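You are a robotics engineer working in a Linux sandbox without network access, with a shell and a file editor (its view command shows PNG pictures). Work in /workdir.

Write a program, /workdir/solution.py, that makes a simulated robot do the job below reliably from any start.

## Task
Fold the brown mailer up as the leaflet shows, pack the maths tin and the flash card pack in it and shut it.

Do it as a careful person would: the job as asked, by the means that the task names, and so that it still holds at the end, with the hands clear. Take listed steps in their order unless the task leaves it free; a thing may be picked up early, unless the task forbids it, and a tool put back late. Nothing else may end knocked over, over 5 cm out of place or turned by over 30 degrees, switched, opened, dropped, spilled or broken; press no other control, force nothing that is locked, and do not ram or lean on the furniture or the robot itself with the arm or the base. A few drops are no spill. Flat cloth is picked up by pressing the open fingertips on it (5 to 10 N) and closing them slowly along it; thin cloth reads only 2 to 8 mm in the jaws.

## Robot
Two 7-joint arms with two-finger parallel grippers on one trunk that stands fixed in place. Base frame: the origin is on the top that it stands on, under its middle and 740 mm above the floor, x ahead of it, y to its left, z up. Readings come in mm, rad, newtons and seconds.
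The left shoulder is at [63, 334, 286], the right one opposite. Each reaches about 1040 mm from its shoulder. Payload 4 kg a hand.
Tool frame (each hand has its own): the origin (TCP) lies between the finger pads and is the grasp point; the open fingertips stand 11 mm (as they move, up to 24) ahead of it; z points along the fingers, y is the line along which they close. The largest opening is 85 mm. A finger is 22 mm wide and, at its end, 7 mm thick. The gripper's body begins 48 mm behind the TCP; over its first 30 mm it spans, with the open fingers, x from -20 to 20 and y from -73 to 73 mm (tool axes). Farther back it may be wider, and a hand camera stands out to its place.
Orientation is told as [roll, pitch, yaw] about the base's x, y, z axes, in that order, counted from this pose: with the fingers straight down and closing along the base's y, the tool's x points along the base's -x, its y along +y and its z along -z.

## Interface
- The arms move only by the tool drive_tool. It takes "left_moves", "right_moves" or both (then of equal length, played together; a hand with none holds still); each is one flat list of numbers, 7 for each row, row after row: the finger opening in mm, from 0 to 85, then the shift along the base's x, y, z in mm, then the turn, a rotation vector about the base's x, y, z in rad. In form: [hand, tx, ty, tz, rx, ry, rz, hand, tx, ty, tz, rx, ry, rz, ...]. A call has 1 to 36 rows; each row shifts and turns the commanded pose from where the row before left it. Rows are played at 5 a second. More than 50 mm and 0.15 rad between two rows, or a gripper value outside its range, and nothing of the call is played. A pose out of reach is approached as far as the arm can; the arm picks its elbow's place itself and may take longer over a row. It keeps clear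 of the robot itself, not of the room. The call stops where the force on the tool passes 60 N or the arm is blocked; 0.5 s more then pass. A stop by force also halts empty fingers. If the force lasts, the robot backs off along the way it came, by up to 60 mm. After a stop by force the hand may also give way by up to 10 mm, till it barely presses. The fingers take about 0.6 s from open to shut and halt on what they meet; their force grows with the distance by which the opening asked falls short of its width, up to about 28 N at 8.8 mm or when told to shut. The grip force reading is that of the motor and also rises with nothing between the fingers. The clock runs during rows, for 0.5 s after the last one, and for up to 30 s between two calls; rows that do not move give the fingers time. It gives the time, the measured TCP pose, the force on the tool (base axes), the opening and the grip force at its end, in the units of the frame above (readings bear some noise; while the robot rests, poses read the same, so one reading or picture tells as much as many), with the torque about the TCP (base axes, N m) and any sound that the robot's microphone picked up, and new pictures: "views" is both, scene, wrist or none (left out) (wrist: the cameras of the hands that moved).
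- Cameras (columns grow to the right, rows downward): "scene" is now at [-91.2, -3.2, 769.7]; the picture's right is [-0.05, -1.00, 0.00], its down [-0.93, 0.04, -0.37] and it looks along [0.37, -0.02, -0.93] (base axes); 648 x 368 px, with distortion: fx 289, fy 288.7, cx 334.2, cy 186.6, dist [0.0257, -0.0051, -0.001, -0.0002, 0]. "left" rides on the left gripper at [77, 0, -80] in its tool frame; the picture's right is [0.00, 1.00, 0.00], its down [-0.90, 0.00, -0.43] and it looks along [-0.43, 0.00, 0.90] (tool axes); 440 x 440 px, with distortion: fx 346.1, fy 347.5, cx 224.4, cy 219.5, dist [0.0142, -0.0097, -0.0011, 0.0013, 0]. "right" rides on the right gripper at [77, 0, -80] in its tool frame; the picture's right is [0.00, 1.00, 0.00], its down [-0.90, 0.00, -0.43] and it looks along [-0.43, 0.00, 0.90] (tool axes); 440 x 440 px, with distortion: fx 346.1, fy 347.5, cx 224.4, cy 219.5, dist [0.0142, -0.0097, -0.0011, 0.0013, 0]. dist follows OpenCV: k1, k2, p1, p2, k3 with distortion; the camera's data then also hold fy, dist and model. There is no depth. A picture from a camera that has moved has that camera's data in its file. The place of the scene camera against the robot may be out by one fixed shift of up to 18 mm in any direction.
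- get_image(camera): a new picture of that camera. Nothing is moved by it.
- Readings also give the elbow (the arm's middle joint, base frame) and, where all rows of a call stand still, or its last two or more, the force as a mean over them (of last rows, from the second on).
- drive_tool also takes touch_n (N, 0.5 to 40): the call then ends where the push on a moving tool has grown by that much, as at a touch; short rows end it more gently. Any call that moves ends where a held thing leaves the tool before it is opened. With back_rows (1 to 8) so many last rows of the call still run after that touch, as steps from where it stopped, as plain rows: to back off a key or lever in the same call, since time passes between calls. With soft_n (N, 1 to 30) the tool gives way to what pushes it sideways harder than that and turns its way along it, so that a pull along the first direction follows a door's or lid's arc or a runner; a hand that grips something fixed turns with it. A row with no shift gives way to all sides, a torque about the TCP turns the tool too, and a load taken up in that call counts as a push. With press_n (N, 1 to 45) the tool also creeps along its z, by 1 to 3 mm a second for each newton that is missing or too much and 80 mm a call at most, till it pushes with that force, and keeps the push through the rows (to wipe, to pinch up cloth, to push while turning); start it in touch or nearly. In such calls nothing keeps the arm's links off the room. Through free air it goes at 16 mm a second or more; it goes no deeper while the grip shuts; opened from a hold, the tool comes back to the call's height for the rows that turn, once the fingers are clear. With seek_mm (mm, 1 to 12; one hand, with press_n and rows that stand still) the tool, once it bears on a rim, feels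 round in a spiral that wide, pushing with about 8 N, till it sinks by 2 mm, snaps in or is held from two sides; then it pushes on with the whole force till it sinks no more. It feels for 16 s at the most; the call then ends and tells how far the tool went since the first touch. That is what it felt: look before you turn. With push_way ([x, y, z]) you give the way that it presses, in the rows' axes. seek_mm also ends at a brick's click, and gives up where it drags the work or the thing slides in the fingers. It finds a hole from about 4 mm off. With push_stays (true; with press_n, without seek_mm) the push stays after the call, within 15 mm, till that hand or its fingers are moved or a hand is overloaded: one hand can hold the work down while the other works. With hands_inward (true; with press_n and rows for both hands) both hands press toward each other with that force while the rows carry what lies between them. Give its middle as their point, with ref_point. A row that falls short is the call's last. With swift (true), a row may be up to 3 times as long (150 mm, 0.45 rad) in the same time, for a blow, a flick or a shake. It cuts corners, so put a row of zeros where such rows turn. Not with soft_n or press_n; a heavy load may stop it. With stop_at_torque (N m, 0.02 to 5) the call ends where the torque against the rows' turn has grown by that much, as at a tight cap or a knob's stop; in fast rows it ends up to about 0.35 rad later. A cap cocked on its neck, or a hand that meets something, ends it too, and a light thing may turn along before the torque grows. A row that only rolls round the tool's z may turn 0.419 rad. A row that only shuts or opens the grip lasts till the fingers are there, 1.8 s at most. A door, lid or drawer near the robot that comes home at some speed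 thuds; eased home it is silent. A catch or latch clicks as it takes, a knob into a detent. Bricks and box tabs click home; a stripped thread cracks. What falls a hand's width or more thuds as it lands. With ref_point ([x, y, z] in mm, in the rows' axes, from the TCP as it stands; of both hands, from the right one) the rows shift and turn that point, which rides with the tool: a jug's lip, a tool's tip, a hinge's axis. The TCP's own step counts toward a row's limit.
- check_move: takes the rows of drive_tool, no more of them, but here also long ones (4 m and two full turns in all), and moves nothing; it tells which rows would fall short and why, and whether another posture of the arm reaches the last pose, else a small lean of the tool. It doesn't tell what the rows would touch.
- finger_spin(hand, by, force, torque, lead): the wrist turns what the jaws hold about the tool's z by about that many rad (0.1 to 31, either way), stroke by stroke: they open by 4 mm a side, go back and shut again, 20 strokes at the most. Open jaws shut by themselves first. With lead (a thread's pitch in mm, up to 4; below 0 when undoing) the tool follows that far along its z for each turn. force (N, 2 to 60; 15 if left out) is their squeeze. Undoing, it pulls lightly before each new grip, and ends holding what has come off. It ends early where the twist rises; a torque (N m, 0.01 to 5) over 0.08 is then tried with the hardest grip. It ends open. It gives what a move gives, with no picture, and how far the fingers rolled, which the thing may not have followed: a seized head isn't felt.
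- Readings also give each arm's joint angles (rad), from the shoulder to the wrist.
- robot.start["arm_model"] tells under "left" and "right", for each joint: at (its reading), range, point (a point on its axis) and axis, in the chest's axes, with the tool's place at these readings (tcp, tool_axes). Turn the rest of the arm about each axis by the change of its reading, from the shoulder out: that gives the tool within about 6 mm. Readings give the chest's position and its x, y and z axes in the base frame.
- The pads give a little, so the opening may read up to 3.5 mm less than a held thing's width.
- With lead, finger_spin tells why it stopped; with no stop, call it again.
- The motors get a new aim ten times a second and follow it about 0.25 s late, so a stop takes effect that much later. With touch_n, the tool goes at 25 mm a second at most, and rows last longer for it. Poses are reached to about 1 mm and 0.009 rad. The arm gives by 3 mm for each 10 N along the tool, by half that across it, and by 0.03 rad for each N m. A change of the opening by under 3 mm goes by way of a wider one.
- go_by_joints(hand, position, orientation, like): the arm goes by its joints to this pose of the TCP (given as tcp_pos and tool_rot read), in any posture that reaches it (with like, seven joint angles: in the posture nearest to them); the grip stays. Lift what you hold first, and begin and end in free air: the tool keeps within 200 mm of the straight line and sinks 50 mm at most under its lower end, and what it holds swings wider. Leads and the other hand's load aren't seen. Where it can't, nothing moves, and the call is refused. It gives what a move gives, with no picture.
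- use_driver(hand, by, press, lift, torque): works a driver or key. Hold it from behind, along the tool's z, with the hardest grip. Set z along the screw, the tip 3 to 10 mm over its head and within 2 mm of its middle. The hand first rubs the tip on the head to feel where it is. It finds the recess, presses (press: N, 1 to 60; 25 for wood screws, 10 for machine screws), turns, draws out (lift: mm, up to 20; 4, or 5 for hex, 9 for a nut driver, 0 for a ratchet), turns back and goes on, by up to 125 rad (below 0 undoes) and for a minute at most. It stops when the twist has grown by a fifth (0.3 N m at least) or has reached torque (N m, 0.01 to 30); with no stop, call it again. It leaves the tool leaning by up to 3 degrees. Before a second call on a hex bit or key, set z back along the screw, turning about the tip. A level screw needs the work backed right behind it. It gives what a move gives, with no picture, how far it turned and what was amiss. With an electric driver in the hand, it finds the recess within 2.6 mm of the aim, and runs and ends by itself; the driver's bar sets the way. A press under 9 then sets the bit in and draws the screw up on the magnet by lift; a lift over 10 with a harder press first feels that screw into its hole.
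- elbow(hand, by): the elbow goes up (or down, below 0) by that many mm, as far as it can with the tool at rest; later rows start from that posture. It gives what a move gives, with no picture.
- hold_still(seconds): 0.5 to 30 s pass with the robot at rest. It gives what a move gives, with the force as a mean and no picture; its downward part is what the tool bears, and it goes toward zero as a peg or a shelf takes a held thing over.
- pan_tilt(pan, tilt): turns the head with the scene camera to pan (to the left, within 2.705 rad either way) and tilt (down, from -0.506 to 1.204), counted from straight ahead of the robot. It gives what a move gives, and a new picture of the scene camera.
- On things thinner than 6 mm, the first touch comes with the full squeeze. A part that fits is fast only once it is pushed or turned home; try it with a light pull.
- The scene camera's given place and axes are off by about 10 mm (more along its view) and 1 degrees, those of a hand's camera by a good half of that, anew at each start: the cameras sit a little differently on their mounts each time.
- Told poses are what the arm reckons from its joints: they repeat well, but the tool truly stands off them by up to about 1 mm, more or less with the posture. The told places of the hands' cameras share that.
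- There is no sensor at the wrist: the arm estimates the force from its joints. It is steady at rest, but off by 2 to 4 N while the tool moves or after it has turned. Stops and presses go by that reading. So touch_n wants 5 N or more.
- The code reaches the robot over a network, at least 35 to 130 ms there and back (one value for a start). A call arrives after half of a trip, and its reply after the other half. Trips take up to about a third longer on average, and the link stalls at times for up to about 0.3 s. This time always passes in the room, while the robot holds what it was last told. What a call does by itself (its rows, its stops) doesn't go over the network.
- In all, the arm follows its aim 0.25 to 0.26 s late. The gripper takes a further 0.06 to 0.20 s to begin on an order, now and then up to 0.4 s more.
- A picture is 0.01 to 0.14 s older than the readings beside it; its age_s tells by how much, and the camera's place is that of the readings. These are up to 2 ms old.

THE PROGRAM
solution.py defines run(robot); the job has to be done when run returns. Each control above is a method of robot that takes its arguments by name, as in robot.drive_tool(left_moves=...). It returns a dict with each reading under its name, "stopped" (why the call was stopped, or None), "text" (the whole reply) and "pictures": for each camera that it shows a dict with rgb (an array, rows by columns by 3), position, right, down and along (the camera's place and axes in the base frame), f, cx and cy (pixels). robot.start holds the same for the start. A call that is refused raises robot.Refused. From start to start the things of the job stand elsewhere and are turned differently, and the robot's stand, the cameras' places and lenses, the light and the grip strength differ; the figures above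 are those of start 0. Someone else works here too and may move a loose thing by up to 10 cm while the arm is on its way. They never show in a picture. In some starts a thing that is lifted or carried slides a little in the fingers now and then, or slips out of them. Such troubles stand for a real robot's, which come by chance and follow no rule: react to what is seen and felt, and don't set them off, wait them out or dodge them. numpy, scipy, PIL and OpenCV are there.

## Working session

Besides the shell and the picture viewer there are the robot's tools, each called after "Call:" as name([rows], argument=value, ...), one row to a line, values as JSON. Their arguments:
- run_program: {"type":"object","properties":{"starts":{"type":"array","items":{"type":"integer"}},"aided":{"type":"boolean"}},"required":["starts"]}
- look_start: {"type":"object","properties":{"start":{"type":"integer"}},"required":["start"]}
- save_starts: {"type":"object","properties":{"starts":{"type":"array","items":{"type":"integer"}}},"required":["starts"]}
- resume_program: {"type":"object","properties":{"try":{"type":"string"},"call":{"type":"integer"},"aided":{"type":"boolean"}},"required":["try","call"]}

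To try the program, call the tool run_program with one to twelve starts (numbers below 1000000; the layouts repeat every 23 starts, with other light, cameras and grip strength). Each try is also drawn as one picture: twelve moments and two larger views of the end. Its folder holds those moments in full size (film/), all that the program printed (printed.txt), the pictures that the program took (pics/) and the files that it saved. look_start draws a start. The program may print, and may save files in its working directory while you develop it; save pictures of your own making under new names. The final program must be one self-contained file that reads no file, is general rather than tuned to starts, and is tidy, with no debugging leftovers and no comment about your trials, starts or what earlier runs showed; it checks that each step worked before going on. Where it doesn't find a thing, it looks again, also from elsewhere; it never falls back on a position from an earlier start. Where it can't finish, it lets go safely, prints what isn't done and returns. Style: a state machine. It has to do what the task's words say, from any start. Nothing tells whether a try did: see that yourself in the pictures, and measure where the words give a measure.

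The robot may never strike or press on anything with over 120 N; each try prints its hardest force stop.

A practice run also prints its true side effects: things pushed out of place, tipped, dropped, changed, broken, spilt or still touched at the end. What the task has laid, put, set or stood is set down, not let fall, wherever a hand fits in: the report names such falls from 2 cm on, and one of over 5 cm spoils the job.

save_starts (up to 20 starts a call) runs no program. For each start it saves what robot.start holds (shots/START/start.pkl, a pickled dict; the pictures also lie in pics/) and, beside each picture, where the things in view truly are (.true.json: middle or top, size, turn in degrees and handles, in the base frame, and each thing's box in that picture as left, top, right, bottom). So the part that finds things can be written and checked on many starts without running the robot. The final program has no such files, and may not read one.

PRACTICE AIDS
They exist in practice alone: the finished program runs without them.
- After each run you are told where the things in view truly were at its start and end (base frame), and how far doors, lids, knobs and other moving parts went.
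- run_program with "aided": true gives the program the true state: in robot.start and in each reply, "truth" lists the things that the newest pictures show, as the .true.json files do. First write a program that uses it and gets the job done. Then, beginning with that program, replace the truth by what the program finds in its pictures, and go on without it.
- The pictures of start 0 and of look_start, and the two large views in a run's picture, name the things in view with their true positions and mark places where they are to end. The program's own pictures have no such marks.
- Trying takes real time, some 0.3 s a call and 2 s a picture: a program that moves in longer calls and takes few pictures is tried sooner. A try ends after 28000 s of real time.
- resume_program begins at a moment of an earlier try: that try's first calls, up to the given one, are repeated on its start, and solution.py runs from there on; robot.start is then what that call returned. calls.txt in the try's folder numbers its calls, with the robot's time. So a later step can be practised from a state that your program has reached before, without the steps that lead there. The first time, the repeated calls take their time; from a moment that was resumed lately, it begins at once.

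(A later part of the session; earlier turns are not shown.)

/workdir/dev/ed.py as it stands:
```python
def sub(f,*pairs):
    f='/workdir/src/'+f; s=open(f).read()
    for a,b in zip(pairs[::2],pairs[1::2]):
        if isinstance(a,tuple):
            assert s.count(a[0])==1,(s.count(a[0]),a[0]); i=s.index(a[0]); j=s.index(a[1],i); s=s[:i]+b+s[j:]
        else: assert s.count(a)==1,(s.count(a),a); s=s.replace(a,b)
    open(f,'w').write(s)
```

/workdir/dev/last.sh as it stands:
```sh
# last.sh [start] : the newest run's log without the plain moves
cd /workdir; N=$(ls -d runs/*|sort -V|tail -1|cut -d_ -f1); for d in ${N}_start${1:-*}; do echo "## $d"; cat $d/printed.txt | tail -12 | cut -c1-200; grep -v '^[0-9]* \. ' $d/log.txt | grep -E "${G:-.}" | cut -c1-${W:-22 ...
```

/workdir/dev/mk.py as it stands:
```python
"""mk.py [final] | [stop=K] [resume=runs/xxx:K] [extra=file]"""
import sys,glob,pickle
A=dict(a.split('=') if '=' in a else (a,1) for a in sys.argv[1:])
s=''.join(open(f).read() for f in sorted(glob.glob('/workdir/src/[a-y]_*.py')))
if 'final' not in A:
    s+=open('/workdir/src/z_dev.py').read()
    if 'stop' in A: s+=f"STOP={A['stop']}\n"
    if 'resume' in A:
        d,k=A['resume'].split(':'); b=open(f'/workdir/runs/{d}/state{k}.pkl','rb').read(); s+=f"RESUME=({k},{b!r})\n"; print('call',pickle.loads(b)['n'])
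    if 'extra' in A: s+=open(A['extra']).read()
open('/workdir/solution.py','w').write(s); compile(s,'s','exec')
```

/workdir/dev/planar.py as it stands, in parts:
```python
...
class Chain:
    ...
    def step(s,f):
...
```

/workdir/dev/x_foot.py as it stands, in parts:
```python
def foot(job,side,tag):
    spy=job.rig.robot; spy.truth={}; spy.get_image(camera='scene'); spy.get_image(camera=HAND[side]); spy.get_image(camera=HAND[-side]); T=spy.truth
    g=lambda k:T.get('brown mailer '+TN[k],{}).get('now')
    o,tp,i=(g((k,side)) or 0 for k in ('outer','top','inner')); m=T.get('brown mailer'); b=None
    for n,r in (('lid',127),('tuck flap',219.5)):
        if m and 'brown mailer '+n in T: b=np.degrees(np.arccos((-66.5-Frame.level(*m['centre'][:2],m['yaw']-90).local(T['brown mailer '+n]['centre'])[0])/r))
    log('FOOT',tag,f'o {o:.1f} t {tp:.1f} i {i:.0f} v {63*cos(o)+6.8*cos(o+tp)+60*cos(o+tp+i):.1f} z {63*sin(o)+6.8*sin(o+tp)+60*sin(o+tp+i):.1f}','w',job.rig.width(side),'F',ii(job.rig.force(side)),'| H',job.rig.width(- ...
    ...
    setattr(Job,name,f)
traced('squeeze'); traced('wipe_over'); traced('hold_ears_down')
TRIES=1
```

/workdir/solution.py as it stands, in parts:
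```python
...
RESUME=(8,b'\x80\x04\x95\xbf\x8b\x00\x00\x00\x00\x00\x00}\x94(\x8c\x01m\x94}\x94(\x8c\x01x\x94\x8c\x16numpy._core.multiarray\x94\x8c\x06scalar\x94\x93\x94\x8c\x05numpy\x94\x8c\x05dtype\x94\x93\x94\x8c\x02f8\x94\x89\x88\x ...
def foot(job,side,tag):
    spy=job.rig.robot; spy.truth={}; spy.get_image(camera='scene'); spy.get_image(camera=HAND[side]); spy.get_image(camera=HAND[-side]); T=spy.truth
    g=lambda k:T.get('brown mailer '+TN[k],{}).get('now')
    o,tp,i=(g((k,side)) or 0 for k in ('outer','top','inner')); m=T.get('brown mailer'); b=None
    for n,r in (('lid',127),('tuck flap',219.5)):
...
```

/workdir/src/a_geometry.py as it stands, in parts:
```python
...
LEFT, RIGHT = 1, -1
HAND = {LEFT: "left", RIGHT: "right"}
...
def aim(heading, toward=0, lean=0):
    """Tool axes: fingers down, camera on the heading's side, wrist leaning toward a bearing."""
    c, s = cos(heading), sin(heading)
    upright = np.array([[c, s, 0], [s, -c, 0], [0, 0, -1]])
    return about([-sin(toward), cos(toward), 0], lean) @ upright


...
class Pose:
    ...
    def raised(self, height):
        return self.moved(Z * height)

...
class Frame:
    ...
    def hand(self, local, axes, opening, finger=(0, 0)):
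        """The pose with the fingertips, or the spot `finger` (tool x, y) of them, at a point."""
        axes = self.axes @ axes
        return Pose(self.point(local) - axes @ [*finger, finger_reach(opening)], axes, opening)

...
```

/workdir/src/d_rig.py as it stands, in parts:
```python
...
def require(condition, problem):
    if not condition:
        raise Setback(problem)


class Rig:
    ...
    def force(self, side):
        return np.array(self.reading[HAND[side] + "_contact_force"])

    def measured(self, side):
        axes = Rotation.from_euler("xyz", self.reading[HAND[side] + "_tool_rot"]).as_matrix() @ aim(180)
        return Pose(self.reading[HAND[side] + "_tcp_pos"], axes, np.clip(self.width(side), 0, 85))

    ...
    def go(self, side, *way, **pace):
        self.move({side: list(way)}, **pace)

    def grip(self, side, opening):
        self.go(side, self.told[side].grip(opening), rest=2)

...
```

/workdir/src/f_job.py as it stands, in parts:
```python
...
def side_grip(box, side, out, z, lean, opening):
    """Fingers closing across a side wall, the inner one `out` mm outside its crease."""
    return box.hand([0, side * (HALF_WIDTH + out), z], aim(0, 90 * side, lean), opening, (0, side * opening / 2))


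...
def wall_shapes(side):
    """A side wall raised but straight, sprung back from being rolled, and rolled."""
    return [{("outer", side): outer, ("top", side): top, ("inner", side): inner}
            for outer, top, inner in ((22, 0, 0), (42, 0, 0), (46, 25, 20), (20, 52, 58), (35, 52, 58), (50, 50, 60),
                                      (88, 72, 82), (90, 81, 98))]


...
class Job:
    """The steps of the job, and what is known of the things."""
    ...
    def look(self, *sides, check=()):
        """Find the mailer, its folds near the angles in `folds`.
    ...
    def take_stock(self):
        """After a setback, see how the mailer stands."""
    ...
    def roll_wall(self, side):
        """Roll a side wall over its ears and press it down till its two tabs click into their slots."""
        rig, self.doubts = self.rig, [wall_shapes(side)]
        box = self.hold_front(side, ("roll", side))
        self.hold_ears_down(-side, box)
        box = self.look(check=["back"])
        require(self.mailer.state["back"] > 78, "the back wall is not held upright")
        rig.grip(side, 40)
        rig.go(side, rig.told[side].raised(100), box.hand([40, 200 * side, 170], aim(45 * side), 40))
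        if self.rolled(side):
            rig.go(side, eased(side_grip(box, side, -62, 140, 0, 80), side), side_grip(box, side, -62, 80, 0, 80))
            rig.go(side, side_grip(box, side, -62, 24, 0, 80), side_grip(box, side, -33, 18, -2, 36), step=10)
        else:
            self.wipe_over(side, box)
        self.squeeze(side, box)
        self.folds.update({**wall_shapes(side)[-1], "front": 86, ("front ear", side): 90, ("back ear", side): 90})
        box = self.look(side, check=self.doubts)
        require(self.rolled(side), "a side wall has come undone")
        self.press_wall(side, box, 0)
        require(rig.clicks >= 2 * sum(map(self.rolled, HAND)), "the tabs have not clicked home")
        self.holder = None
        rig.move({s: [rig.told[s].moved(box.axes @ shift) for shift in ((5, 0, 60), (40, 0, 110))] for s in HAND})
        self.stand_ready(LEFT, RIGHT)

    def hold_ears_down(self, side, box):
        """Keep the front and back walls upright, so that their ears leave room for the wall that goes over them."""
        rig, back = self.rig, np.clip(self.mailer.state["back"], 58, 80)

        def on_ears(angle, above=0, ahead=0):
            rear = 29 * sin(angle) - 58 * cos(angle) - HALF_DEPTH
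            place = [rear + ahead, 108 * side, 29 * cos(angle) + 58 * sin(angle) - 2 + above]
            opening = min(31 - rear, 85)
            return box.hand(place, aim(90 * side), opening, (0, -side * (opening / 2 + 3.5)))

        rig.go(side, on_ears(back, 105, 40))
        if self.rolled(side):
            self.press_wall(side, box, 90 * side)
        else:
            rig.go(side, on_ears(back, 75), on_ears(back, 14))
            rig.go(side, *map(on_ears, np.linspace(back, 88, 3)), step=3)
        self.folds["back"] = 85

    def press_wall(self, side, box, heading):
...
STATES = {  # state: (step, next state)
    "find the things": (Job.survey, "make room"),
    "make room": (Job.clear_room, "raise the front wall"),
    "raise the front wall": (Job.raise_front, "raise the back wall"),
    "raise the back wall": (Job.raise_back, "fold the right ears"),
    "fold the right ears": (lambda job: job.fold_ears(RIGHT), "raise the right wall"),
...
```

Call:
resume_program(try="065_start24", call=130, aided=true)

```text
start 24: the program ran to its end; ended at 331 s after 75 calls; force stops 0; side effects: none; picture: runs/069_start24/film.png
truly, at the start (base frame, mm): brown mailer middle [222.0, -74.0, 2.0], turned 107.0 degrees; maths tin middle [261.0, -404.0, 9.0], turned -168.0 degrees; brown mailer inside top [218.0, -75.0, 3.0], turned 107.0 degrees; flash card pack middle [247.0, 367.0, 9.0], turned 128.0 degrees; brown mailer right front ear middle [275.0, 83.0, 2.0], turned to -0.0 degrees (shut 90.0, open 0.0); brown mailer front wall middle [315.0, -46.0, 2.0], turned to 0.0 degrees (shut 90.0, open 0.0); brown mailer left front ear middle [353.0, -175.0, 2.0], turned to -0.0 degrees (shut 90.0, open 0.0); brown mailer left inner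 wall middle [282.0, -274.0, 2.0], turned to 0.0 degrees (shut 90.0, open 0.0); brown mailer right outer wall middle [181.0, 60.0, 2.0], turned to 0.0 degrees (shut 90.0, open 0.0); brown mailer right wall top middle [171.0, 93.0, 2.0], turned to 0.0 degrees (shut 90.0, open 0.0); brown mailer left wall top middle [272.0, -241.0, 2.0], turned to 0.0 degrees (shut 90.0, open 0.0); brown mailer right inner wall middle [161.0, 126.0, 2.0], turned to 0.0 degrees (shut 90.0, open 0.0); brown mailer left outer wall middle [262.0, -208.0, 2.0], turned to 0.0 degrees (shut 90.0, open 0.0)
truly, at the end (base frame, mm): brown mailer middle [229.0, -11.0, 2.0], turned 106.0 degrees; maths tin middle [261.0, -404.0, 9.0], turned -168.0 degrees; brown mailer inside top [225.0, -12.0, 3.0], turned 106.0 degrees; flash card pack middle [247.0, 367.0, 9.0], turned 128.0 degrees; brown mailer left wall top middle [257.0, -112.0, 65.0], turned to 88.1 degrees (shut 90.0, open 0.0); brown mailer left lid wing middle [192.0, -146.0, 131.0], turned to 1.2 degrees (shut 90.0, open 0.0); brown mailer left front ear middle [295.0, -102.0, 35.0], turned to 89.6 degrees (shut 90.0, open 0.0); brown mailer left outer wall middle [258.0, -116.0, 33.0], turned to 89.5 degrees (shut 90.0, open 0.0); brown mailer left inner wall middle [256.0, -109.0, 34.0], turned to 91.3 degrees (shut 90.0, open 0.0); brown mailer right front ear middle [238.0, 105.0, 34.0], turned to 82.4 degrees (shut 90.0, open 0.0); brown mailer right inner wall middle [175.0, 181.0, 44.0], turned to 1.1 degrees (shut 90.0, open 0.0); brown mailer right wall top middle [183.0, 152.0, 29.0], turned to 1.0 degrees (shut 90.0, open 0.0); brown mailer front wall middle [296.0, 8.0, 33.0], turned to 84.5 degrees (shut 90.0, open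 0.0); brown mailer right outer wall middle [192.0, 121.0, 15.0], turned to 24.2 degrees (shut 90.0, open 0.0); brown mailer tuck flap middle [155.0, -32.0, 222.0], turned to -0.2 degrees (shut 90.0, open 0.0); brown mailer right lid wing middle [127.0, 86.0, 131.0], turned to -1.5 degrees (shut 90.0, open 0.0)
truly, parts that move: brown mailer right front ear turns from 90 (shut) to 0 (open) degrees: -0 at the start, -0 to 85.7 on the way, 82.4 at the end; brown mailer front wall turns from 90 (shut) to 0 (open) degrees: 0 at the start, 0 to 89.7 on the way, 84.5 at the end; brown mailer left front ear turns from 90 (shut) to 0 (open) degrees: -0 at the start, -0 to 90 on the way, 89.6 at the end; brown mailer left inner wall turns from 90 (shut) to 0 (open) degrees: 0 at the start, 0 to 109.2 on the way, 91.3 at the end; brown mailer right outer wall turns from 90 (shut) to 0 (open) degrees: 0 at the start, 0 to 38.3 on the way, 24.2 at the end; brown mailer right wall top turns from 90 (shut) to 0 (open) degrees: 0 at the start, 0 to 1.3 on the way, 1 at the end; brown mailer left wall top turns from 90 (shut) to 0 (open) degrees: 0 at the start, 0 to 99 on the way, 88.1 at the end; brown mailer right inner wall turns from 90 (shut) to 0 (open) degrees: 0 at the start, 0 to 1.4 on the way, 1.1 at the end
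The mailer is folded, packed and shut.
```

```bash
cd /workdir; G='FOOT|!!|LOOK' W=150 sh dev/last.sh | head -20; cd dev; python3 mk.py resume=065_start17:8 stop=8 extra=x_foot.py
```

```text
## runs/069_start24
The mailer is folded, packed and shut.
133 LOOK 2 0.97 227,-11,15 err -1,0,0 front=90/89 back=63/63 feL=82/85 beL=82/79 oL=38/38 feR=82/85 beR=81/79 oR=34/36
FOOT hold 85 o 35.5 t 1.1 i 1 v 104.2 z 77.4 w 3.3 F -1,-2,4 | H 85.1 -2,2,0 cl 0 f 89.4 b None None ('tilt 0', '228,-11,2,105')
FOOT hold 85 o 35.5 t 1.1 i 1 v 104.2 z 77.4 w 3.3 F -1,-2,4 | H 85.1 -3,1,2 cl 0 f 89.4 b None None ('tilt 0', '228,-11,2,105')
FOOT hold 71 o 34.1 t 1.1 i 1 v 106.0 z 74.8 w 3.0 F -2,0,4 | H 72.9 -4,1,11 cl 0 f 89.7 b 88.2 None ('tilt 0', '228,-11,2,105')
146 LOOK 1 0.99 228,-10,16 err 0,1,1 front=91/90 back=80/88 feL=82/85 beL=82/80 oL=29/23 feR=82/85 beR=82 oR=34/34
FOOT wipe 20 o 34.1 t 1.1 i 1 v 106.0 z 74.8 w 19.6 F 0,-1,1 | H 72.9 -2,1,11 cl 0 f 89.3 b 88.3 87.3 ('tilt 0', '228,-11,2,105')
FOOT wipe 50 o 85.1 t 4.2 i 4 v 2.4 z 129.5 w 50.3 F 0,-3,-2 | H 72.9 -1,2,11 cl 0 f None b 88.3 None ('tilt 1', '228,-11,3,105')
FOOT wipe 36 o 90.0 t 99.0 i 52 v -35.5 z 9.3 w 35.9 F 0,2,1 | H 72.9 -2,1,11 cl 0 f 89.2 b 88.3 None ('tilt 0', '228,-11,2,105')
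FOOT sque 29 o 90.0 t 98.9 i 57 v -31.0 z 7.1 w 29.6 F 0,2,-1 | H 72.9 -2,1,11 cl 0 f 89.2 b 88.3 None ('tilt 0', '228,-11,2,105')
FOOT sque 22 o 89.1 t 98.0 i 63 v -26.2 z 5.7 w 24.4 F -2,4,-1 | H 72.9 -2,1,11 cl 0 f 89.2 b None None ('tilt 0', '228,-11,2,105')
FOOT sque 14 o 89.0 t 80.9 i 87 v -19.0 z 5.7 w 18.9 F -1,4,-1 | H 72.9 -1,1,10 cl 0 f 89.2 b None None ('tilt 1', '229,-12,3,105')
FOOT sque 0 o 89.9 t 71.0 i 109 v -6.3 z 5.2 w 9.6 F -1,0,8 | H 72.9 -2,0,10 cl 0 f 89.2 b None None ('tilt 0', '229,-12,2,105')
FOOT sque 0 o 90.4 t 80.4 i 100 v -6.3 z 4.1 w 13.3 F 2,-7,6 | H 72.9 -2,2,11 cl 2 f 89.2 b None None ('tilt 1', '229,-11,3,106')
181 !! go2:1598 right hand out of reach, approached as far as the arm can: row 1 (row 1: the arm can't take that pose from this posture; short by 0.0 
FOOT sque 17 o 89.6 t 80.5 i 99 v -7.4 z 4.2 w 16.6 F 1,0,-1 | H 72.9 -2,1,11 cl 2 f 89.2 b None None ('tilt 0', '229,-11,2,106')
FOOT sque 17 o 89.6 t 80.6 i 99 v -7.4 z 4.2 w 16.6 F -1,1,0 | H 72.9 -2,1,11 cl 2 f 89.2 b None None ('tilt 0', '229,-11,2,106')
FOOT sque 85 o 89.6 t 80.6 i 99 v -7.4 z 4.2 w 85.1 F 1,0,1 | H 72.9 -2,0,11 cl 2 f 89.2 b None None ('tilt 0', '229,-11,2,106')
FOOT sque 85 o 89.6 t 80.6 i 99 v -7.4 z 4.2 w 85.1 F 0,-1,-2 | H 72.9 -2,1,11 cl 2 f None b None 87.3 ('tilt 0', '229,-11,2,106')
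call 148
```

Call:
resume_program(try="065_start17", call=148, aided=true)

```text
start 17: the program ran to its end; ended at 347 s after 75 calls; force stops 0; side effects: none; picture: runs/070_start17/film.png
truly, at the start (base frame, mm): brown mailer middle [199.0, 106.0, 2.0], turned 112.0 degrees; maths tin middle [172.0, -207.0, 9.0], turned -49.0 degrees; brown mailer inside top [195.0, 105.0, 3.0], turned 112.0 degrees; flash card pack middle [20.0, 466.0, 9.0], turned 25.0 degrees; brown mailer left front ear middle [338.0, 17.0, 2.0], turned to -0.0 degrees (shut 90.0, open 0.0); brown mailer front wall middle [290.0, 142.0, 2.0], turned to 0.0 degrees (shut 90.0, open 0.0); brown mailer left outer wall middle [250.0, -24.0, 2.0], turned to 0.0 degrees (shut 90.0, open 0.0); brown mailer left wall top middle [263.0, -56.0, 2.0], turned to 0.0 degrees (shut 90.0, open 0.0); brown mailer left inner wall middle [276.0, -88.0, 2.0], turned to 0.0 degrees (shut 90.0, open 0.0); brown mailer left back ear middle [159.0, -55.0, 2.0], turned to 0.0 degrees (shut 90.0, open 0.0); brown mailer right front ear middle [239.0, 267.0, 2.0], turned to -0.0 degrees (shut 90.0, open 0.0); brown mailer back wall middle [108.0, 70.0, 2.0], turned to -0.0 degrees (shut 90.0, open 0.0); brown mailer right outer wall middle [147.0, 237.0, 2.0], turned to 0.0 degrees (shut 90.0, open 0.0); brown mailer right wall top middle [134.0, 269.0, 2.0], turned to 0.0 degrees (shut 90.0, open 0.0); brown mailer left lid wing middle [61.0, -78.0, 2.0], turned to 0.0 degrees (shut 90.0, open 0.0); brown mailer right back ear middle [59.0, 196.0, 2.0], turned to 0.0 degrees (shut 90.0, open 0.0)
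truly, at the end (base frame, mm): brown mailer middle [230.0, -8.0, 2.0], turned 105.0 degrees; maths tin middle [206.0, -520.0, 9.0], turned -180.0 degrees; brown mailer inside top [226.0, -9.0, 3.0], turned 105.0 degrees; flash card pack middle [20.0, 466.0, 9.0], turned 25.0 degrees; brown mailer left lid wing middle [195.0, -142.0, 131.0], turned to 1.1 degrees (shut 90.0, open 0.0); brown mailer left wall top middle [257.0, -110.0, 65.0], turned to 86.2 degrees (shut 90.0, open 0.0); brown mailer left front ear middle [295.0, -99.0, 35.0], turned to 89.7 degrees (shut 90.0, open 0.0); brown mailer left outer wall middle [258.0, -113.0, 33.0], turned to 89.6 degrees (shut 90.0, open 0.0); brown mailer left inner wall middle [256.0, -106.0, 34.0], turned to 93.1 degrees (shut 90.0, open 0.0); brown mailer right front ear middle [240.0, 108.0, 35.0], turned to 81.8 degrees (shut 90.0, open 0.0); brown mailer right inner wall middle [179.0, 181.0, 53.0], turned to 1.1 degrees (shut 90.0, open 0.0); brown mailer right wall top middle [186.0, 152.0, 35.0], turned to 1.1 degrees (shut 90.0, open 0.0); brown mailer front wall middle [297.0, 10.0, 33.0], turned to 84.3 degrees (shut 90.0, open 0.0); brown mailer right outer wall middle [194.0, 123.0, 17.0], turned to 29.7 degrees (shut 90.0, open 0.0); brown mailer right lid wing middle [132.0, 91.0, 131.0], turned to -1.0 degrees (shut 90.0, open 0.0); brown mailer tuck flap middle [160.0, -27.0, 222.0], turned to -0.9 degrees (shut 90.0, open 0.0)
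truly, parts that move: brown mailer left front ear turns from 90 (shut) to 0 (open) degrees: -0 at the start, -0 to 149.8 on the way, 89.7 at the end; brown mailer front wall turns from 90 (shut) to 0 (open) degrees: 0 at the start, 0 to 90.9 on the way, 84.3 at the end; brown mailer left outer wall turns from 90 (shut) to 0 (open) degrees: 0 at the start, 0 to 90.4 on the way, 89.6 at the end; brown mailer left wall top turns from 90 (shut) to 0 (open) degrees: 0 at the start, 0 to 99.2 on the way, 86.2 at the end; brown mailer left inner wall turns from 90 (shut) to 0 (open) degrees: 0 at the start, 0 to 109.4 on the way, 93.1 at the end; brown mailer left back ear turns from 90 (shut) to 0 (open) degrees: 0 at the start, 0 to 146.7 on the way, 83.7 at the end; brown mailer right front ear turns from 90 (shut) to 0 (open) degrees: -0 at the start, -0 to 149.4 on the way, 81.8 at the end; brown mailer back wall turns from 90 (shut) to 0 (open) degrees: -0 at the start, -0 to 133.7 on the way, 89.7 at the end
The mailer is folded, packed and shut.
```

```bash
cd /workdir; G='FOOT|!!|LOOK' W=150 sh dev/last.sh | head -20
```

```text
## runs/070_start17
The mailer is folded, packed and shut.
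151 LOOK 2 0.96 229,-9,14 err -2,0,-1 front=89/89 back=65/64 feL=82/85 beL=82/79 oL=38/38 feR=82/85 beR=81/80 oR=36/37
FOOT hold 85 o 37.1 t 1.2 i 1 v 101.9 z 80.4 w 3.1 F 0,-3,5 | H 85.2 1,1,0 cl 0 f 89.4 b None None ('tilt 0', '231,-9,2,105')
FOOT hold 85 o 37.1 t 1.2 i 1 v 101.9 z 80.4 w 3.1 F 0,-3,5 | H 85.2 0,-1,-2 cl 0 f 89.5 b None None ('tilt 0', '231,-9,2,105')
FOOT hold 71 o 36.1 t 1.2 i 1 v 103.3 z 78.6 w 2.9 F 0,-3,5 | H 68.9 -2,0,14 cl 0 f 90.0 b 88.4 None ('tilt 0', '231,-8,2,105')
164 LOOK 1 0.96 230,-7,15 err -1,1,0 front=92/90 back=81/88 feL=82/87 beL=82/82 oL=31/27 feR=82/86 beR=82 oR=36/36
FOOT wipe 20 o 36.1 t 1.1 i 1 v 103.3 z 78.5 w 19.7 F 0,-5,0 | H 68.9 -1,0,12 cl 0 f 90.5 b 88.7 87.7 ('tilt 0', '231,-8,2,105')
FOOT wipe 50 o 86.4 t 4.1 i 4 v -0.3 z 129.5 w 50.4 F 3,-6,0 | H 68.9 -1,2,12 cl 0 f None b 88.8 None ('tilt 1', '231,-8,4,105')
FOOT wipe 36 o 90.4 t 99.2 i 58 v -29.9 z 6.4 w 36.5 F 5,-8,4 | H 68.4 -1,0,12 cl 0 f 90.8 b 88.9 None ('tilt 0', '230,-7,2,105')
FOOT sque 29 o 90.2 t 98.8 i 59 v -29.2 z 6.2 w 28.8 F 2,-6,0 | H 68.4 0,2,11 cl 0 f 90.8 b 89.3 None ('tilt 0', '230,-7,2,105')
FOOT sque 22 o 89.1 t 92.3 i 71 v -24.2 z 5.7 w 23.5 F 2,-1,-2 | H 68.9 0,2,11 cl 0 f 90.8 b 89.4 None ('tilt 1', '230,-7,2,105')
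FOOT sque 14 o 89.1 t 78.3 i 91 v -17.5 z 5.7 w 18.0 F 1,-4,0 | H 68.4 0,2,10 cl 0 f None b 89.5 None ('tilt 1', '230,-8,3,105')
FOOT sque 0 o 89.9 t 70.7 i 109 v -6.4 z 5.3 w 9.6 F 2,-8,2 | H 68.9 0,0,10 cl 0 f 90.9 b 89.6 None ('tilt 0', '230,-8,2,105')
FOOT sque 0 o 90.4 t 80.1 i 100 v -6.4 z 4.1 w 13.7 F 3,-11,3 | H 68.9 0,2,11 cl 2 f 90.9 b 89.6 None ('tilt 1', '230,-6,3,105')
FOOT sque 17 o 90.2 t 80.3 i 99 v -7.5 z 4.1 w 17.3 F 2,-5,-2 | H 68.9 1,3,12 cl 2 f 90.9 b 89.7 None ('tilt 0', '230,-6,2,105')
FOOT sque 17 o 89.6 t 80.5 i 99 v -7.4 z 4.2 w 17.3 F 1,-5,-1 | H 68.9 1,3,12 cl 2 f 90.9 b 89.7 None ('tilt 0', '230,-6,2,105')
FOOT sque 85 o 89.6 t 80.5 i 99 v -7.4 z 4.2 w 84.7 F 2,-5,-2 | H 68.9 1,3,12 cl 2 f 90.9 b 89.7 None ('tilt 0', '230,-6,2,105')
FOOT sque 85 o 89.6 t 80.5 i 99 v -7.4 z 4.2 w 84.7 F 2,-5,-2 | H 68.9 0,3,11 cl 2 f None b 89.7 88.3 ('tilt 0', '230,-6,2,105')
216 LOOK 2 0.82 229,-3,15 err -1,3,0 front=92 back=90/90 feL=82/90 beL=82/85 oL=33/30 feR=90/90 beR=90 oR=87/90 tR=81/80 iR=98/99
```

```bash
cd /workdir/dev; python3 - <<'E'
from ed import sub
sub('f_job.py','''        box = self.look(check=["back"])
        require(self.mailer.state["back"] > 78, "the back wall is not held upright")
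        rig.grip(side, 40)
        rig.go(side, rig.told[side].raised(100), box.hand([40, 200 * side, 170], aim(45 * side), 40))
''','''        rig.grip(side, 40)
        rig.go(side, rig.told[side].raised(100), box.hand([40, 200 * side, 170], aim(45 * side), 85))
        box = self.look(side, check=["back"])
        require(self.mailer.state["back"] > 78, "the back wall is not held upright")
''','''        self.folds["back"] = 85
''','''        self.folds["back"] = 87
''')
E
cat > x_again.py <<'E'
def again(step):
    def f(job):
        if not hasattr(job,'again'):
            job.again=1; job.holder=None; job.folds['front']=48; job.folds['back']=68; job.doubts=[wall_shapes(RIGHT)]
            job.rig.told={s:job.rig.measured(s) for s in HAND}; job.take_stock()
        step(job)
    return f
n=list(STATES)[RESUME[0]]; STATES[n]=(again(STATES[n][0]),STATES[n][1])
E
cat x_foot.py x_again.py > x_tmp.py;  python3 mk.py resume=065_start24:8 stop=8 extra=x_tmp.py; grep -n '== 8' ../runs/065_start17/log.txt
```

```text
call 130
138:== 8 roll the right wall from call 148 t 290.7
197:== 8 roll the right wall from call 203 t 388.2
259:== 8 roll the right wall from call 262 t 488.7
325:== 8 roll the right wall from call 323 t 596.6
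```

Call:
resume_program(try="065_start24", call=184, aided=true)

```text
start 24: the program ran to its end; ended at 470 s after 157 calls; force stops 0; side effects: none; picture: runs/071_start24/film.png
truly, at the start (base frame, mm): brown mailer middle [222.0, -74.0, 2.0], turned 107.0 degrees; maths tin middle [261.0, -404.0, 9.0], turned -168.0 degrees; brown mailer inside top [218.0, -75.0, 3.0], turned 107.0 degrees; flash card pack middle [247.0, 367.0, 9.0], turned 128.0 degrees; brown mailer right front ear middle [275.0, 83.0, 2.0], turned to -0.0 degrees (shut 90.0, open 0.0); brown mailer front wall middle [315.0, -46.0, 2.0], turned to 0.0 degrees (shut 90.0, open 0.0); brown mailer left front ear middle [353.0, -175.0, 2.0], turned to -0.0 degrees (shut 90.0, open 0.0); brown mailer left inner wall middle [282.0, -274.0, 2.0], turned to 0.0 degrees (shut 90.0, open 0.0); brown mailer right outer wall middle [181.0, 60.0, 2.0], turned to 0.0 degrees (shut 90.0, open 0.0); brown mailer right wall top middle [171.0, 93.0, 2.0], turned to 0.0 degrees (shut 90.0, open 0.0); brown mailer left wall top middle [272.0, -241.0, 2.0], turned to 0.0 degrees (shut 90.0, open 0.0); brown mailer right inner wall middle [161.0, 126.0, 2.0], turned to 0.0 degrees (shut 90.0, open 0.0); brown mailer left outer wall middle [262.0, -208.0, 2.0], turned to 0.0 degrees (shut 90.0, open 0.0)
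truly, at the end (base frame, mm): brown mailer middle [233.0, -42.0, 2.0], turned 104.0 degrees; maths tin middle [261.0, -404.0, 9.0], turned -168.0 degrees; brown mailer inside top [229.0, -43.0, 3.0], turned 104.0 degrees; flash card pack middle [247.0, 367.0, 9.0], turned 128.0 degrees; brown mailer tuck flap middle [88.0, -77.0, 206.0], turned to -0.1 degrees (shut 90.0, open 0.0); brown mailer right lid wing middle [93.0, 48.0, 122.0], turned to -1.3 degrees (shut 90.0, open 0.0); brown mailer left lid wing middle [150.0, -186.0, 122.0], turned to 1.0 degrees (shut 90.0, open 0.0); brown mailer lid middle [122.0, -69.0, 120.0], turned to -1.0 degrees (shut 90.0, open 0.0); brown mailer left inner wall middle [262.0, -161.0, 72.0], turned to 64.5 degrees (shut 90.0, open 0.0); brown mailer right inner wall middle [187.0, 148.0, 51.0], turned to 0.9 degrees (shut 90.0, open 0.0); brown mailer left wall top middle [268.0, -187.0, 54.0], turned to 35.1 degrees (shut 90.0, open 0.0); brown mailer left front ear middle [319.0, -133.0, 44.0], turned to 82.6 degrees (shut 90.0, open 0.0); brown mailer right front ear middle [267.0, 87.0, 42.0], turned to 65.1 degrees (shut 90.0, open 0.0); brown mailer right back ear middle [157.0, 57.0, 40.0], turned to 72.3 degrees (shut 90.0, open 0.0); brown mailer right wall top middle [194.0, 120.0, 34.0], turned to 0.8 degrees (shut 90.0, open 0.0); brown mailer left back ear middle [210.0, -161.0, 40.0], turned to 79.4 degrees (shut 90.0, open 0.0)
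truly, parts that move: brown mailer right front ear turns from 90 (shut) to 0 (open) degrees: -0 at the start, -0 to 92.2 on the way, 65.1 at the end; brown mailer front wall turns from 90 (shut) to 0 (open) degrees: 0 at the start, 0 to 91.1 on the way, 51.6 at the end; brown mailer left front ear turns from 90 (shut) to 0 (open) degrees: -0 at the start, -0 to 90 on the way, 82.6 at the end; brown mailer left inner wall turns from 90 (shut) to 0 (open) degrees: 0 at the start, 0 to 118.7 on the way, 64.5 at the end; brown mailer right outer wall turns from 90 (shut) to 0 (open) degrees: 0 at the start, 0 to 38.3 on the way, 27.4 at the end; brown mailer right wall top turns from 90 (shut) to 0 (open) degrees: 0 at the start, 0 to 1.3 on the way, 0.8 at the end; brown mailer left wall top turns from 90 (shut) to 0 (open) degrees: 0 at the start, 0 to 72.8 on the way, 35.1 at the end; brown mailer right inner wall turns from 90 (shut) to 0 (open) degrees: 0 at the start, 0 to 1.4 on the way, 0.9 at the end
Could not roll the right wall: the mailer is not to be seen in the shape that it should have
Not done: roll the right wall, roll the left wall, pack the maths tin, pack the flash cards, fold the right wing, fold the left wing and the tuck flap, shut the lid
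```

```bash
cd /workdir; G='FOOT|LOOK' W=130 sh dev/last.sh | head -32
```

```text
## runs/071_start24
Could not roll the right wall: the mailer is not to be seen in the shape that it should have
Not done: roll the right wall, roll the left wall, pack the maths tin, pack the flash cards, fold the right wing, fold the left wing and the tuck flap, shut the lid
136 LOOK 3 0.91 225,-22,16 err 0,1,0 front=54/53 back=69 feL=79/78 beL=78 oL=30/31 feR=82/82 beR=82/80 oR=49/50 tR=48/36 iR=54/65
138 LOOK 1 0.95 223,-21,16 err -2,2,0 front=51/53 back=69/70 feL=81/78 beL=82 oL=34/31 feR=82/82 beR=82/80 oR=48/50 tR=47/36 iR=53
144 LOOK 2 0.96 230,-11,15 err -1,0,0 front=90/89 back=65/65 feL=82/84 beL=82/74 oL=31/31 feR=82/87 beR=82/79 oR=48/50 tR=48/35 iR
FOOT hold 85 o 49.5 t 35.0 i 64 v -9.4 z 86.4 w 3.0 F 0,0,4 | H 84.7 -2,0,0 cl 0 f 89.6 b None None ('tilt 0', '231,-11,2,105')
FOOT hold 85 o 49.5 t 35.0 i 64 v -9.4 z 86.4 w 3.0 F 0,0,4 | H 84.7 -3,1,2 cl 0 f 89.6 b None None ('tilt 0', '231,-11,2,105')
FOOT hold 71 o 48.8 t 35.0 i 64 v -8.3 z 86.5 w 3.0 F 0,1,4 | H 70.7 -6,0,9 cl 0 f 89.8 b 87.8 86.8 ('tilt 0', '231,-11,2,105')
160 LOOK 2 0.85 230,-11,15 err -1,0,0 front=89/89 back=87/88 feL=82/84 beL=82/74 oL=32/16 feR=82/86 beR=82 oR=49 tR=44/35 iR=53/64
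FOOT wipe 85 o 48.8 t 35.0 i 64 v -8.3 z 86.5 w 85.1 F 0,-2,0 | H 70.7 -4,1,10 cl 0 f None b 87.9 None ('tilt 0', '231,-11,2,105')
FOOT wipe 85 o 69.4 t 35.0 i 64 v -38.2 z 78.0 w 85.1 F 0,-4,-2 | H 70.7 -4,1,11 cl 0 f None b 87.9 None ('tilt 0', '231,-11,2,105
FOOT wipe 36 o 90.3 t 55.2 i 96 v -34.2 z 13.9 w 36.3 F 1,-2,3 | H 70.7 -3,1,10 cl 0 f 88.6 b 88.0 None ('tilt 0', '231,-11,2,105'
FOOT sque 29 o 90.4 t 56.8 i 103 v -26.5 z 10.2 w 27.4 F 1,-2,-1 | H 70.7 -3,2,10 cl 0 f None b 88.1 None ('tilt 0', '230,-10,2,10
FOOT sque 22 o 89.0 t 57.0 i 107 v -22.0 z 9.4 w 21.8 F 0,2,-1 | H 69.6 -2,1,12 cl 0 f None b 88.3 None ('tilt 0', '230,-11,2,105'
FOOT sque 14 o 89.8 t 58.9 i 114 v -13.2 z 7.0 w 14.4 F 0,2,-1 | H 72.9 -2,1,11 cl 0 f None b 88.3 None ('tilt 0', '230,-11,2,105'
FOOT sque 0 o 90.3 t 61.7 i 118 v -6.4 z 6.2 w 9.2 F -2,2,2 | H 72.9 -2,0,10 cl 0 f None b 88.3 None ('tilt 0', '231,-12,2,105')
FOOT sque 0 o 90.4 t 68.0 i 112 v -6.3 z 5.5 w 12.9 F 1,-6,6 | H 72.9 -2,2,10 cl 0 f None b 88.3 None ('tilt 1', '231,-11,4,105')
FOOT sque 16 o 90.0 t 60.0 i 115 v -10.7 z 6.6 w 17.0 F 1,1,-1 | H 72.9 -3,1,10 cl 0 f None b 88.3 None ('tilt 1', '230,-12,4,105'
FOOT sque 16 o 89.6 t 59.6 i 111 v -15.5 z 7.3 w 17.0 F 0,2,1 | H 72.9 -3,0,10 cl 0 f None b 88.3 None ('tilt 1', '230,-12,2,105')
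FOOT sque 0 o 90.3 t 61.5 i 118 v -6.4 z 6.2 w 11.5 F 1,3,0 | H 72.9 -3,-1,11 cl 0 f None b 88.3 None ('tilt 0', '230,-12,2,105')
FOOT sque 15 o 89.8 t 59.9 i 113 v -13.4 z 6.9 w 15.5 F 0,1,0 | H 72.9 -3,-1,10 cl 0 f None b 88.2 None ('tilt 1', '230,-12,3,105'
FOOT sque 15 o 89.8 t 59.9 i 113 v -13.4 z 6.9 w 15.5 F 0,1,0 | H 72.9 -3,-1,10 cl 0 f None b 88.3 None ('tilt 1', '230,-12,3,105'
FOOT sque 0 o 90.3 t 61.5 i 118 v -6.4 z 6.2 w 11.5 F 0,2,1 | H 72.9 -3,-2,10 cl 0 f None b 88.3 None ('tilt 0', '230,-12,2,105')
FOOT sque 15 o 89.7 t 61.1 i 112 v -13.5 z 6.8 w 15.5 F 0,0,-1 | H 72.9 -3,-1,10 cl 0 f None b 88.3 None ('tilt 1', '230,-12,3,105
FOOT sque 15 o 89.7 t 61.1 i 111 v -13.9 z 6.9 w 15.5 F 0,0,-1 | H 72.9 -3,-1,10 cl 0 f None b 88.3 None ('tilt 1', '230,-12,3,105
FOOT sque 0 o 90.3 t 62.1 i 118 v -6.4 z 6.1 w 11.5 F 0,2,-2 | H 72.9 -3,0,10 cl 0 f None b 88.3 None ('tilt 0', '230,-12,2,105')
FOOT sque 15 o 89.7 t 59.5 i 113 v -14.1 z 7.1 w 15.5 F 0,2,2 | H 72.9 -2,-1,10 cl 0 f 89.2 b None None ('tilt 0', '230,-12,2,105'
FOOT sque 15 o 89.7 t 59.5 i 113 v -14.1 z 7.1 w 15.5 F 1,2,2 | H 72.9 -2,-1,10 cl 0 f 89.2 b None None ('tilt 0', '230,-12,2,104'
FOOT sque 0 o 90.3 t 60.9 i 119 v -6.4 z 6.3 w 11.1 F 0,2,2 | H 72.9 -2,-1,10 cl 0 f 89.2 b None None ('tilt 0', '230,-12,2,104')
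FOOT sque 0 o 90.4 t 65.8 i 114 v -6.5 z 5.7 w 10.4 F 3,-8,6 | H 72.9 -2,2,10 cl 0 f 89.3 b None None ('tilt 1', '229,-11,3,105')
FOOT sque 14 o 90.4 t 61.2 i 117 v -7.9 z 6.3 w 13.3 F 1,-3,1 | H 72.9 -2,1,10 cl 0 f 89.3 b None None ('tilt 0', '229,-11,2,105')
```

```bash
cd /workdir/dev; cat > x_sq.py <<'E'
def squeeze(self,side,box):
    rig=self.rig
    for point in ((-27, 18, -2, 29), (-20, 21, 1, 22), (-13, 23, 4, 14)):
        rig.go(side, side_grip(box, side, *point), step=4, turn=1.5, rest=1)
    for op in (7,4,0):
        rig.go(side, side_grip(box, side, -3-op/2, 24, 0, op), rest=3)
        for z in (20,16,13,10):
            rig.go(side, side_grip(box, side, -3-op/2, z, 0, op), step=2, rest=2)
            if rig.force(side)[2]>42: break
        rig.go(side, side_grip(box, side, -3-op/2, z+0.3*rig.force(side)[2], 0, op))
        rig.go(side, side_grip(box, side, -11, z+4, 0, 16),side_grip(box, side, -11, z+4, 0, 16),side_grip(box, side, -11, 24, 0, 16))
        if rig.clicks>=2: break
    rig.go(side, side_grip(box, side, -46, 26, 0, 85), rest=2)
    rig.go(side, rig.told[side].raised(95), step=25)
Job.squeeze=squeeze
E
sed "s/traced('wipe_over'); traced('hold_ears_down')//; s/ spy.get_image(camera=HAND\[-side\]);//" x_foot.py > x_f2.py; cat x_sq.py x_f2.py x_again.py > x_tmp.py;  python3 mk.py resume=065_start24:8 stop=8 extra=x_tmp.py
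```

```text
call 130
```

Call:
resume_program(try="065_start24", call=184, aided=true)

```text
start 24: the program ran to its end; ended at 459 s after 111 calls; force stops 0; side effects: none; picture: runs/072_start24/film.png
truly, at the start (base frame, mm): brown mailer middle [222.0, -74.0, 2.0], turned 107.0 degrees; maths tin middle [261.0, -404.0, 9.0], turned -168.0 degrees; brown mailer inside top [218.0, -75.0, 3.0], turned 107.0 degrees; flash card pack middle [247.0, 367.0, 9.0], turned 128.0 degrees; brown mailer right front ear middle [275.0, 83.0, 2.0], turned to -0.0 degrees (shut 90.0, open 0.0); brown mailer front wall middle [315.0, -46.0, 2.0], turned to 0.0 degrees (shut 90.0, open 0.0); brown mailer left front ear middle [353.0, -175.0, 2.0], turned to -0.0 degrees (shut 90.0, open 0.0); brown mailer left inner wall middle [282.0, -274.0, 2.0], turned to 0.0 degrees (shut 90.0, open 0.0); brown mailer right outer wall middle [181.0, 60.0, 2.0], turned to 0.0 degrees (shut 90.0, open 0.0); brown mailer right wall top middle [171.0, 93.0, 2.0], turned to 0.0 degrees (shut 90.0, open 0.0); brown mailer left wall top middle [272.0, -241.0, 2.0], turned to 0.0 degrees (shut 90.0, open 0.0); brown mailer right inner wall middle [161.0, 126.0, 2.0], turned to 0.0 degrees (shut 90.0, open 0.0); brown mailer left outer wall middle [262.0, -208.0, 2.0], turned to 0.0 degrees (shut 90.0, open 0.0)
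truly, at the end (base frame, mm): brown mailer middle [233.0, -37.0, 2.0], turned 105.0 degrees; maths tin middle [261.0, -404.0, 9.0], turned -168.0 degrees; brown mailer inside top [229.0, -38.0, 3.0], turned 105.0 degrees; flash card pack middle [247.0, 367.0, 9.0], turned 128.0 degrees; brown mailer tuck flap middle [97.0, -74.0, 209.0], turned to -0.1 degrees (shut 90.0, open 0.0); brown mailer right lid wing middle [96.0, 51.0, 124.0], turned to -0.8 degrees (shut 90.0, open 0.0); brown mailer left lid wing middle [159.0, -182.0, 124.0], turned to 1.0 degrees (shut 90.0, open 0.0); brown mailer lid middle [128.0, -65.0, 122.0], turned to -0.9 degrees (shut 90.0, open 0.0); brown mailer left inner wall middle [265.0, -156.0, 71.0], turned to 65.3 degrees (shut 90.0, open 0.0); brown mailer right inner wall middle [183.0, 151.0, 53.0], turned to 0.9 degrees (shut 90.0, open 0.0); brown mailer left wall top middle [272.0, -182.0, 53.0], turned to 35.8 degrees (shut 90.0, open 0.0); brown mailer left front ear middle [320.0, -127.0, 44.0], turned to 82.6 degrees (shut 90.0, open 0.0); brown mailer right front ear middle [264.0, 93.0, 42.0], turned to 64.6 degrees (shut 90.0, open 0.0); brown mailer right wall top middle [191.0, 123.0, 35.0], turned to 0.8 degrees (shut 90.0, open 0.0); brown mailer right back ear middle [155.0, 62.0, 39.0], turned to 66.8 degrees (shut 90.0, open 0.0); brown mailer left back ear middle [215.0, -157.0, 40.0], turned to 79.5 degrees (shut 90.0, open 0.0)
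truly, parts that move: brown mailer right front ear turns from 90 (shut) to 0 (open) degrees: -0 at the start, -0 to 85.2 on the way, 64.6 at the end; brown mailer front wall turns from 90 (shut) to 0 (open) degrees: 0 at the start, 0 to 89.6 on the way, 53.3 at the end; brown mailer left front ear turns from 90 (shut) to 0 (open) degrees: -0 at the start, -0 to 90 on the way, 82.6 at the end; brown mailer left inner wall turns from 90 (shut) to 0 (open) degrees: 0 at the start, 0 to 118.4 on the way, 65.3 at the end; brown mailer right outer wall turns from 90 (shut) to 0 (open) degrees: 0 at the start, 0 to 30.8 on the way, 30.3 at the end; brown mailer right wall top turns from 90 (shut) to 0 (open) degrees: 0 at the start, 0 to 1 on the way, 0.8 at the end; brown mailer left wall top turns from 90 (shut) to 0 (open) degrees: 0 at the start, 0 to 65.4 on the way, 35.8 at the end; brown mailer right inner wall turns from 90 (shut) to 0 (open) degrees: 0 at the start, 0 to 1.1 on the way, 0.9 at the end
Could not roll the right wall: the mailer is not to be seen in the shape that it should have
Not done: roll the right wall, roll the left wall, pack the maths tin, pack the flash cards, fold the right wing, fold the left wing and the tuck flap, shut the lid
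```

```bash
cd /workdir; G='FOOT' W=130 sh dev/last.sh | sed 's/| H.*cl/cl/; s/ f .*(/(/' | head -32
```

```text
## runs/072_start24
Could not roll the right wall: the mailer is not to be seen in the shape that it should have
Not done: roll the right wall, roll the left wall, pack the maths tin, pack the flash cards, fold the right wing, fold the left wing and the tuck flap, shut the lid
FOOT sque 29 o 88.8 t 56.1 i 100 v -29.8 z 12.6 w 26.6 F 0,-2,-1 cl 0('tilt 0', '230,-12,2,10
FOOT sque 22 o 89.2 t 57.9 i 108 v -20.2 z 8.7 w 20.4 F 0,0,-2 cl 0('tilt 1', '229,-12,3,105'
FOOT sque 14 o 89.8 t 60.2 i 113 v -13.1 z 6.9 w 14.4 F 0,1,-2 cl 0('tilt 1', '229,-12,3,105'
FOOT sque 7 o 90.4 t 61.2 i 118 v -6.4 z 6.2 w 9.2 F 1,1,-1 cl 0('tilt 1', '230,-13,3,105')
FOOT sque 7 o 90.4 t 61.4 i 118 v -6.4 z 6.2 w 9.2 F 0,-1,2 cl 0('tilt 0', '230,-13,2,105')
FOOT sque 7 o 90.3 t 61.8 i 118 v -6.3 z 6.2 w 9.2 F 0,-2,10 cl 0('tilt 0', '230,-13,2,105')
FOOT sque 7 o 90.3 t 63.0 i 117 v -6.4 z 6.1 w 9.2 F 0,-2,10 cl 0('tilt 0', '230,-13,2,105')
FOOT sque 7 o 90.2 t 64.4 i 115 v -6.4 z 5.9 w 9.2 F 0,-2,10 cl 0('tilt 0', '230,-13,2,105')
FOOT sque 7 o 90.2 t 64.4 i 115 v -6.4 z 5.9 w 9.2 F 2,0,2 cl 0('tilt 0', '229,-13,2,104')
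FOOT sque 16 o 89.9 t 62.3 i 113 v -10.8 z 6.4 w 15.9 F 1,1,-3 cl 0('tilt 2', '229,-13,5,104'
FOOT sque 4 o 90.3 t 63.1 i 117 v -6.3 z 6.0 w 9.2 F 1,2,0 cl 0('tilt 1', '229,-14,4,104')
FOOT sque 4 o 90.2 t 63.9 i 116 v -6.3 z 6.0 w 9.2 F 1,-2,1 cl 0('tilt 1', '229,-13,3,104')
FOOT sque 4 o 90.2 t 64.2 i 116 v -6.2 z 5.9 w 9.2 F 0,-3,7 cl 0('tilt 0', '229,-13,2,105')
FOOT sque 4 o 90.2 t 64.2 i 116 v -6.4 z 5.9 w 9.2 F -1,-4,16 cl 0('tilt 0', '229,-13,2,105')
FOOT sque 4 o 90.3 t 65.1 i 115 v -6.3 z 5.8 w 9.2 F -2,-5,24 cl 0('tilt 0', '229,-13,2,105')
FOOT sque 4 o 90.2 t 65.4 i 114 v -6.3 z 5.8 w 9.2 F 0,-2,5 cl 0('tilt 0', '229,-13,2,105')
FOOT sque 16 o 89.9 t 62.2 i 112 v -11.5 z 6.4 w 16.3 F 1,2,-2 cl 0('tilt 1', '229,-13,4,104')
FOOT sque 0 o 90.2 t 63.4 i 116 v -6.4 z 6.0 w 9.2 F 0,2,0 cl 0('tilt 1', '229,-13,4,104')
FOOT sque 0 o 90.2 t 64.0 i 116 v -6.3 z 6.0 w 9.2 F 1,0,1 cl 0('tilt 0', '230,-13,2,104')
FOOT sque 0 o 90.2 t 64.2 i 116 v -6.4 z 5.9 w 9.2 F 1,-3,4 cl 0('tilt 0', '230,-13,2,104')
FOOT sque 0 o 90.2 t 64.2 i 116 v -6.4 z 5.9 w 9.2 F 0,-3,13 cl 0('tilt 0', '230,-13,2,104')
FOOT sque 0 o 90.2 t 64.2 i 116 v -6.4 z 5.9 w 9.2 F -1,-4,25 cl 0('tilt 0', '230,-13,2,104')
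FOOT sque 0 o 90.2 t 64.3 i 116 v -6.3 z 5.9 w 9.2 F 0,-1,7 cl 0('tilt 0', '230,-13,2,104')
FOOT sque 16 o 89.9 t 61.6 i 114 v -10.9 z 6.5 w 16.3 F 1,2,-1 cl 0('tilt 2', '230,-13,5,104'
FOOT sque 85 o 83.8 t 46.3 i 86 v -46.1 z 32.5 w 85.1 F 1,0,2 cl 0('tilt 0', '230,-13,2,104')
FOOT sque 85 o 52.0 t 39.2 i 70 v -18.3 z 75.4 w 85.1 F -1,-1,-1 cl 0('tilt 19', '233,-30,37,1
```

```bash
cd /workdir/dev; cat > x_sq.py <<'E'
def squeeze(self,side,box):
    rig=self.rig
    for point in ((-27, 18, -2, 29), (-20, 21, 1, 22), (-13, 23, 4, 14)):
        rig.go(side, side_grip(box, side, *point), step=4, turn=1.5, rest=1)
    for op in (6,4.5):
        rig.go(side, side_grip(box, side, -3-op/2, 24, 0, op), rest=3)
        for z in (14,9,5,1,-3):
            rig.go(side, side_grip(box, side, -3-op/2, z, 0, op), step=2, rest=2)
            if rig.force(side)[2]>42 or z+0.3*rig.force(side)[2]<8: break
        rig.go(side, side_grip(box, side, -3-op/2, z+0.3*rig.force(side)[2], 0, op))
        rig.go(side, side_grip(box, side, -11, 10, 0, 16),side_grip(box, side, -11, 10, 0, 16),side_grip(box, side, -11, 24, 0, 16))
        if rig.clicks>=2: break
    rig.go(side, side_grip(box, side, -46, 26, 0, 85), rest=2)
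    rig.go(side, rig.told[side].raised(95), step=25)
Job.squeeze=squeeze
E
cat x_sq.py x_f2.py x_again.py > x_tmp.py;  python3 mk.py resume=065_start24:8 stop=8 extra=x_tmp.py
```

```text
call 130
```

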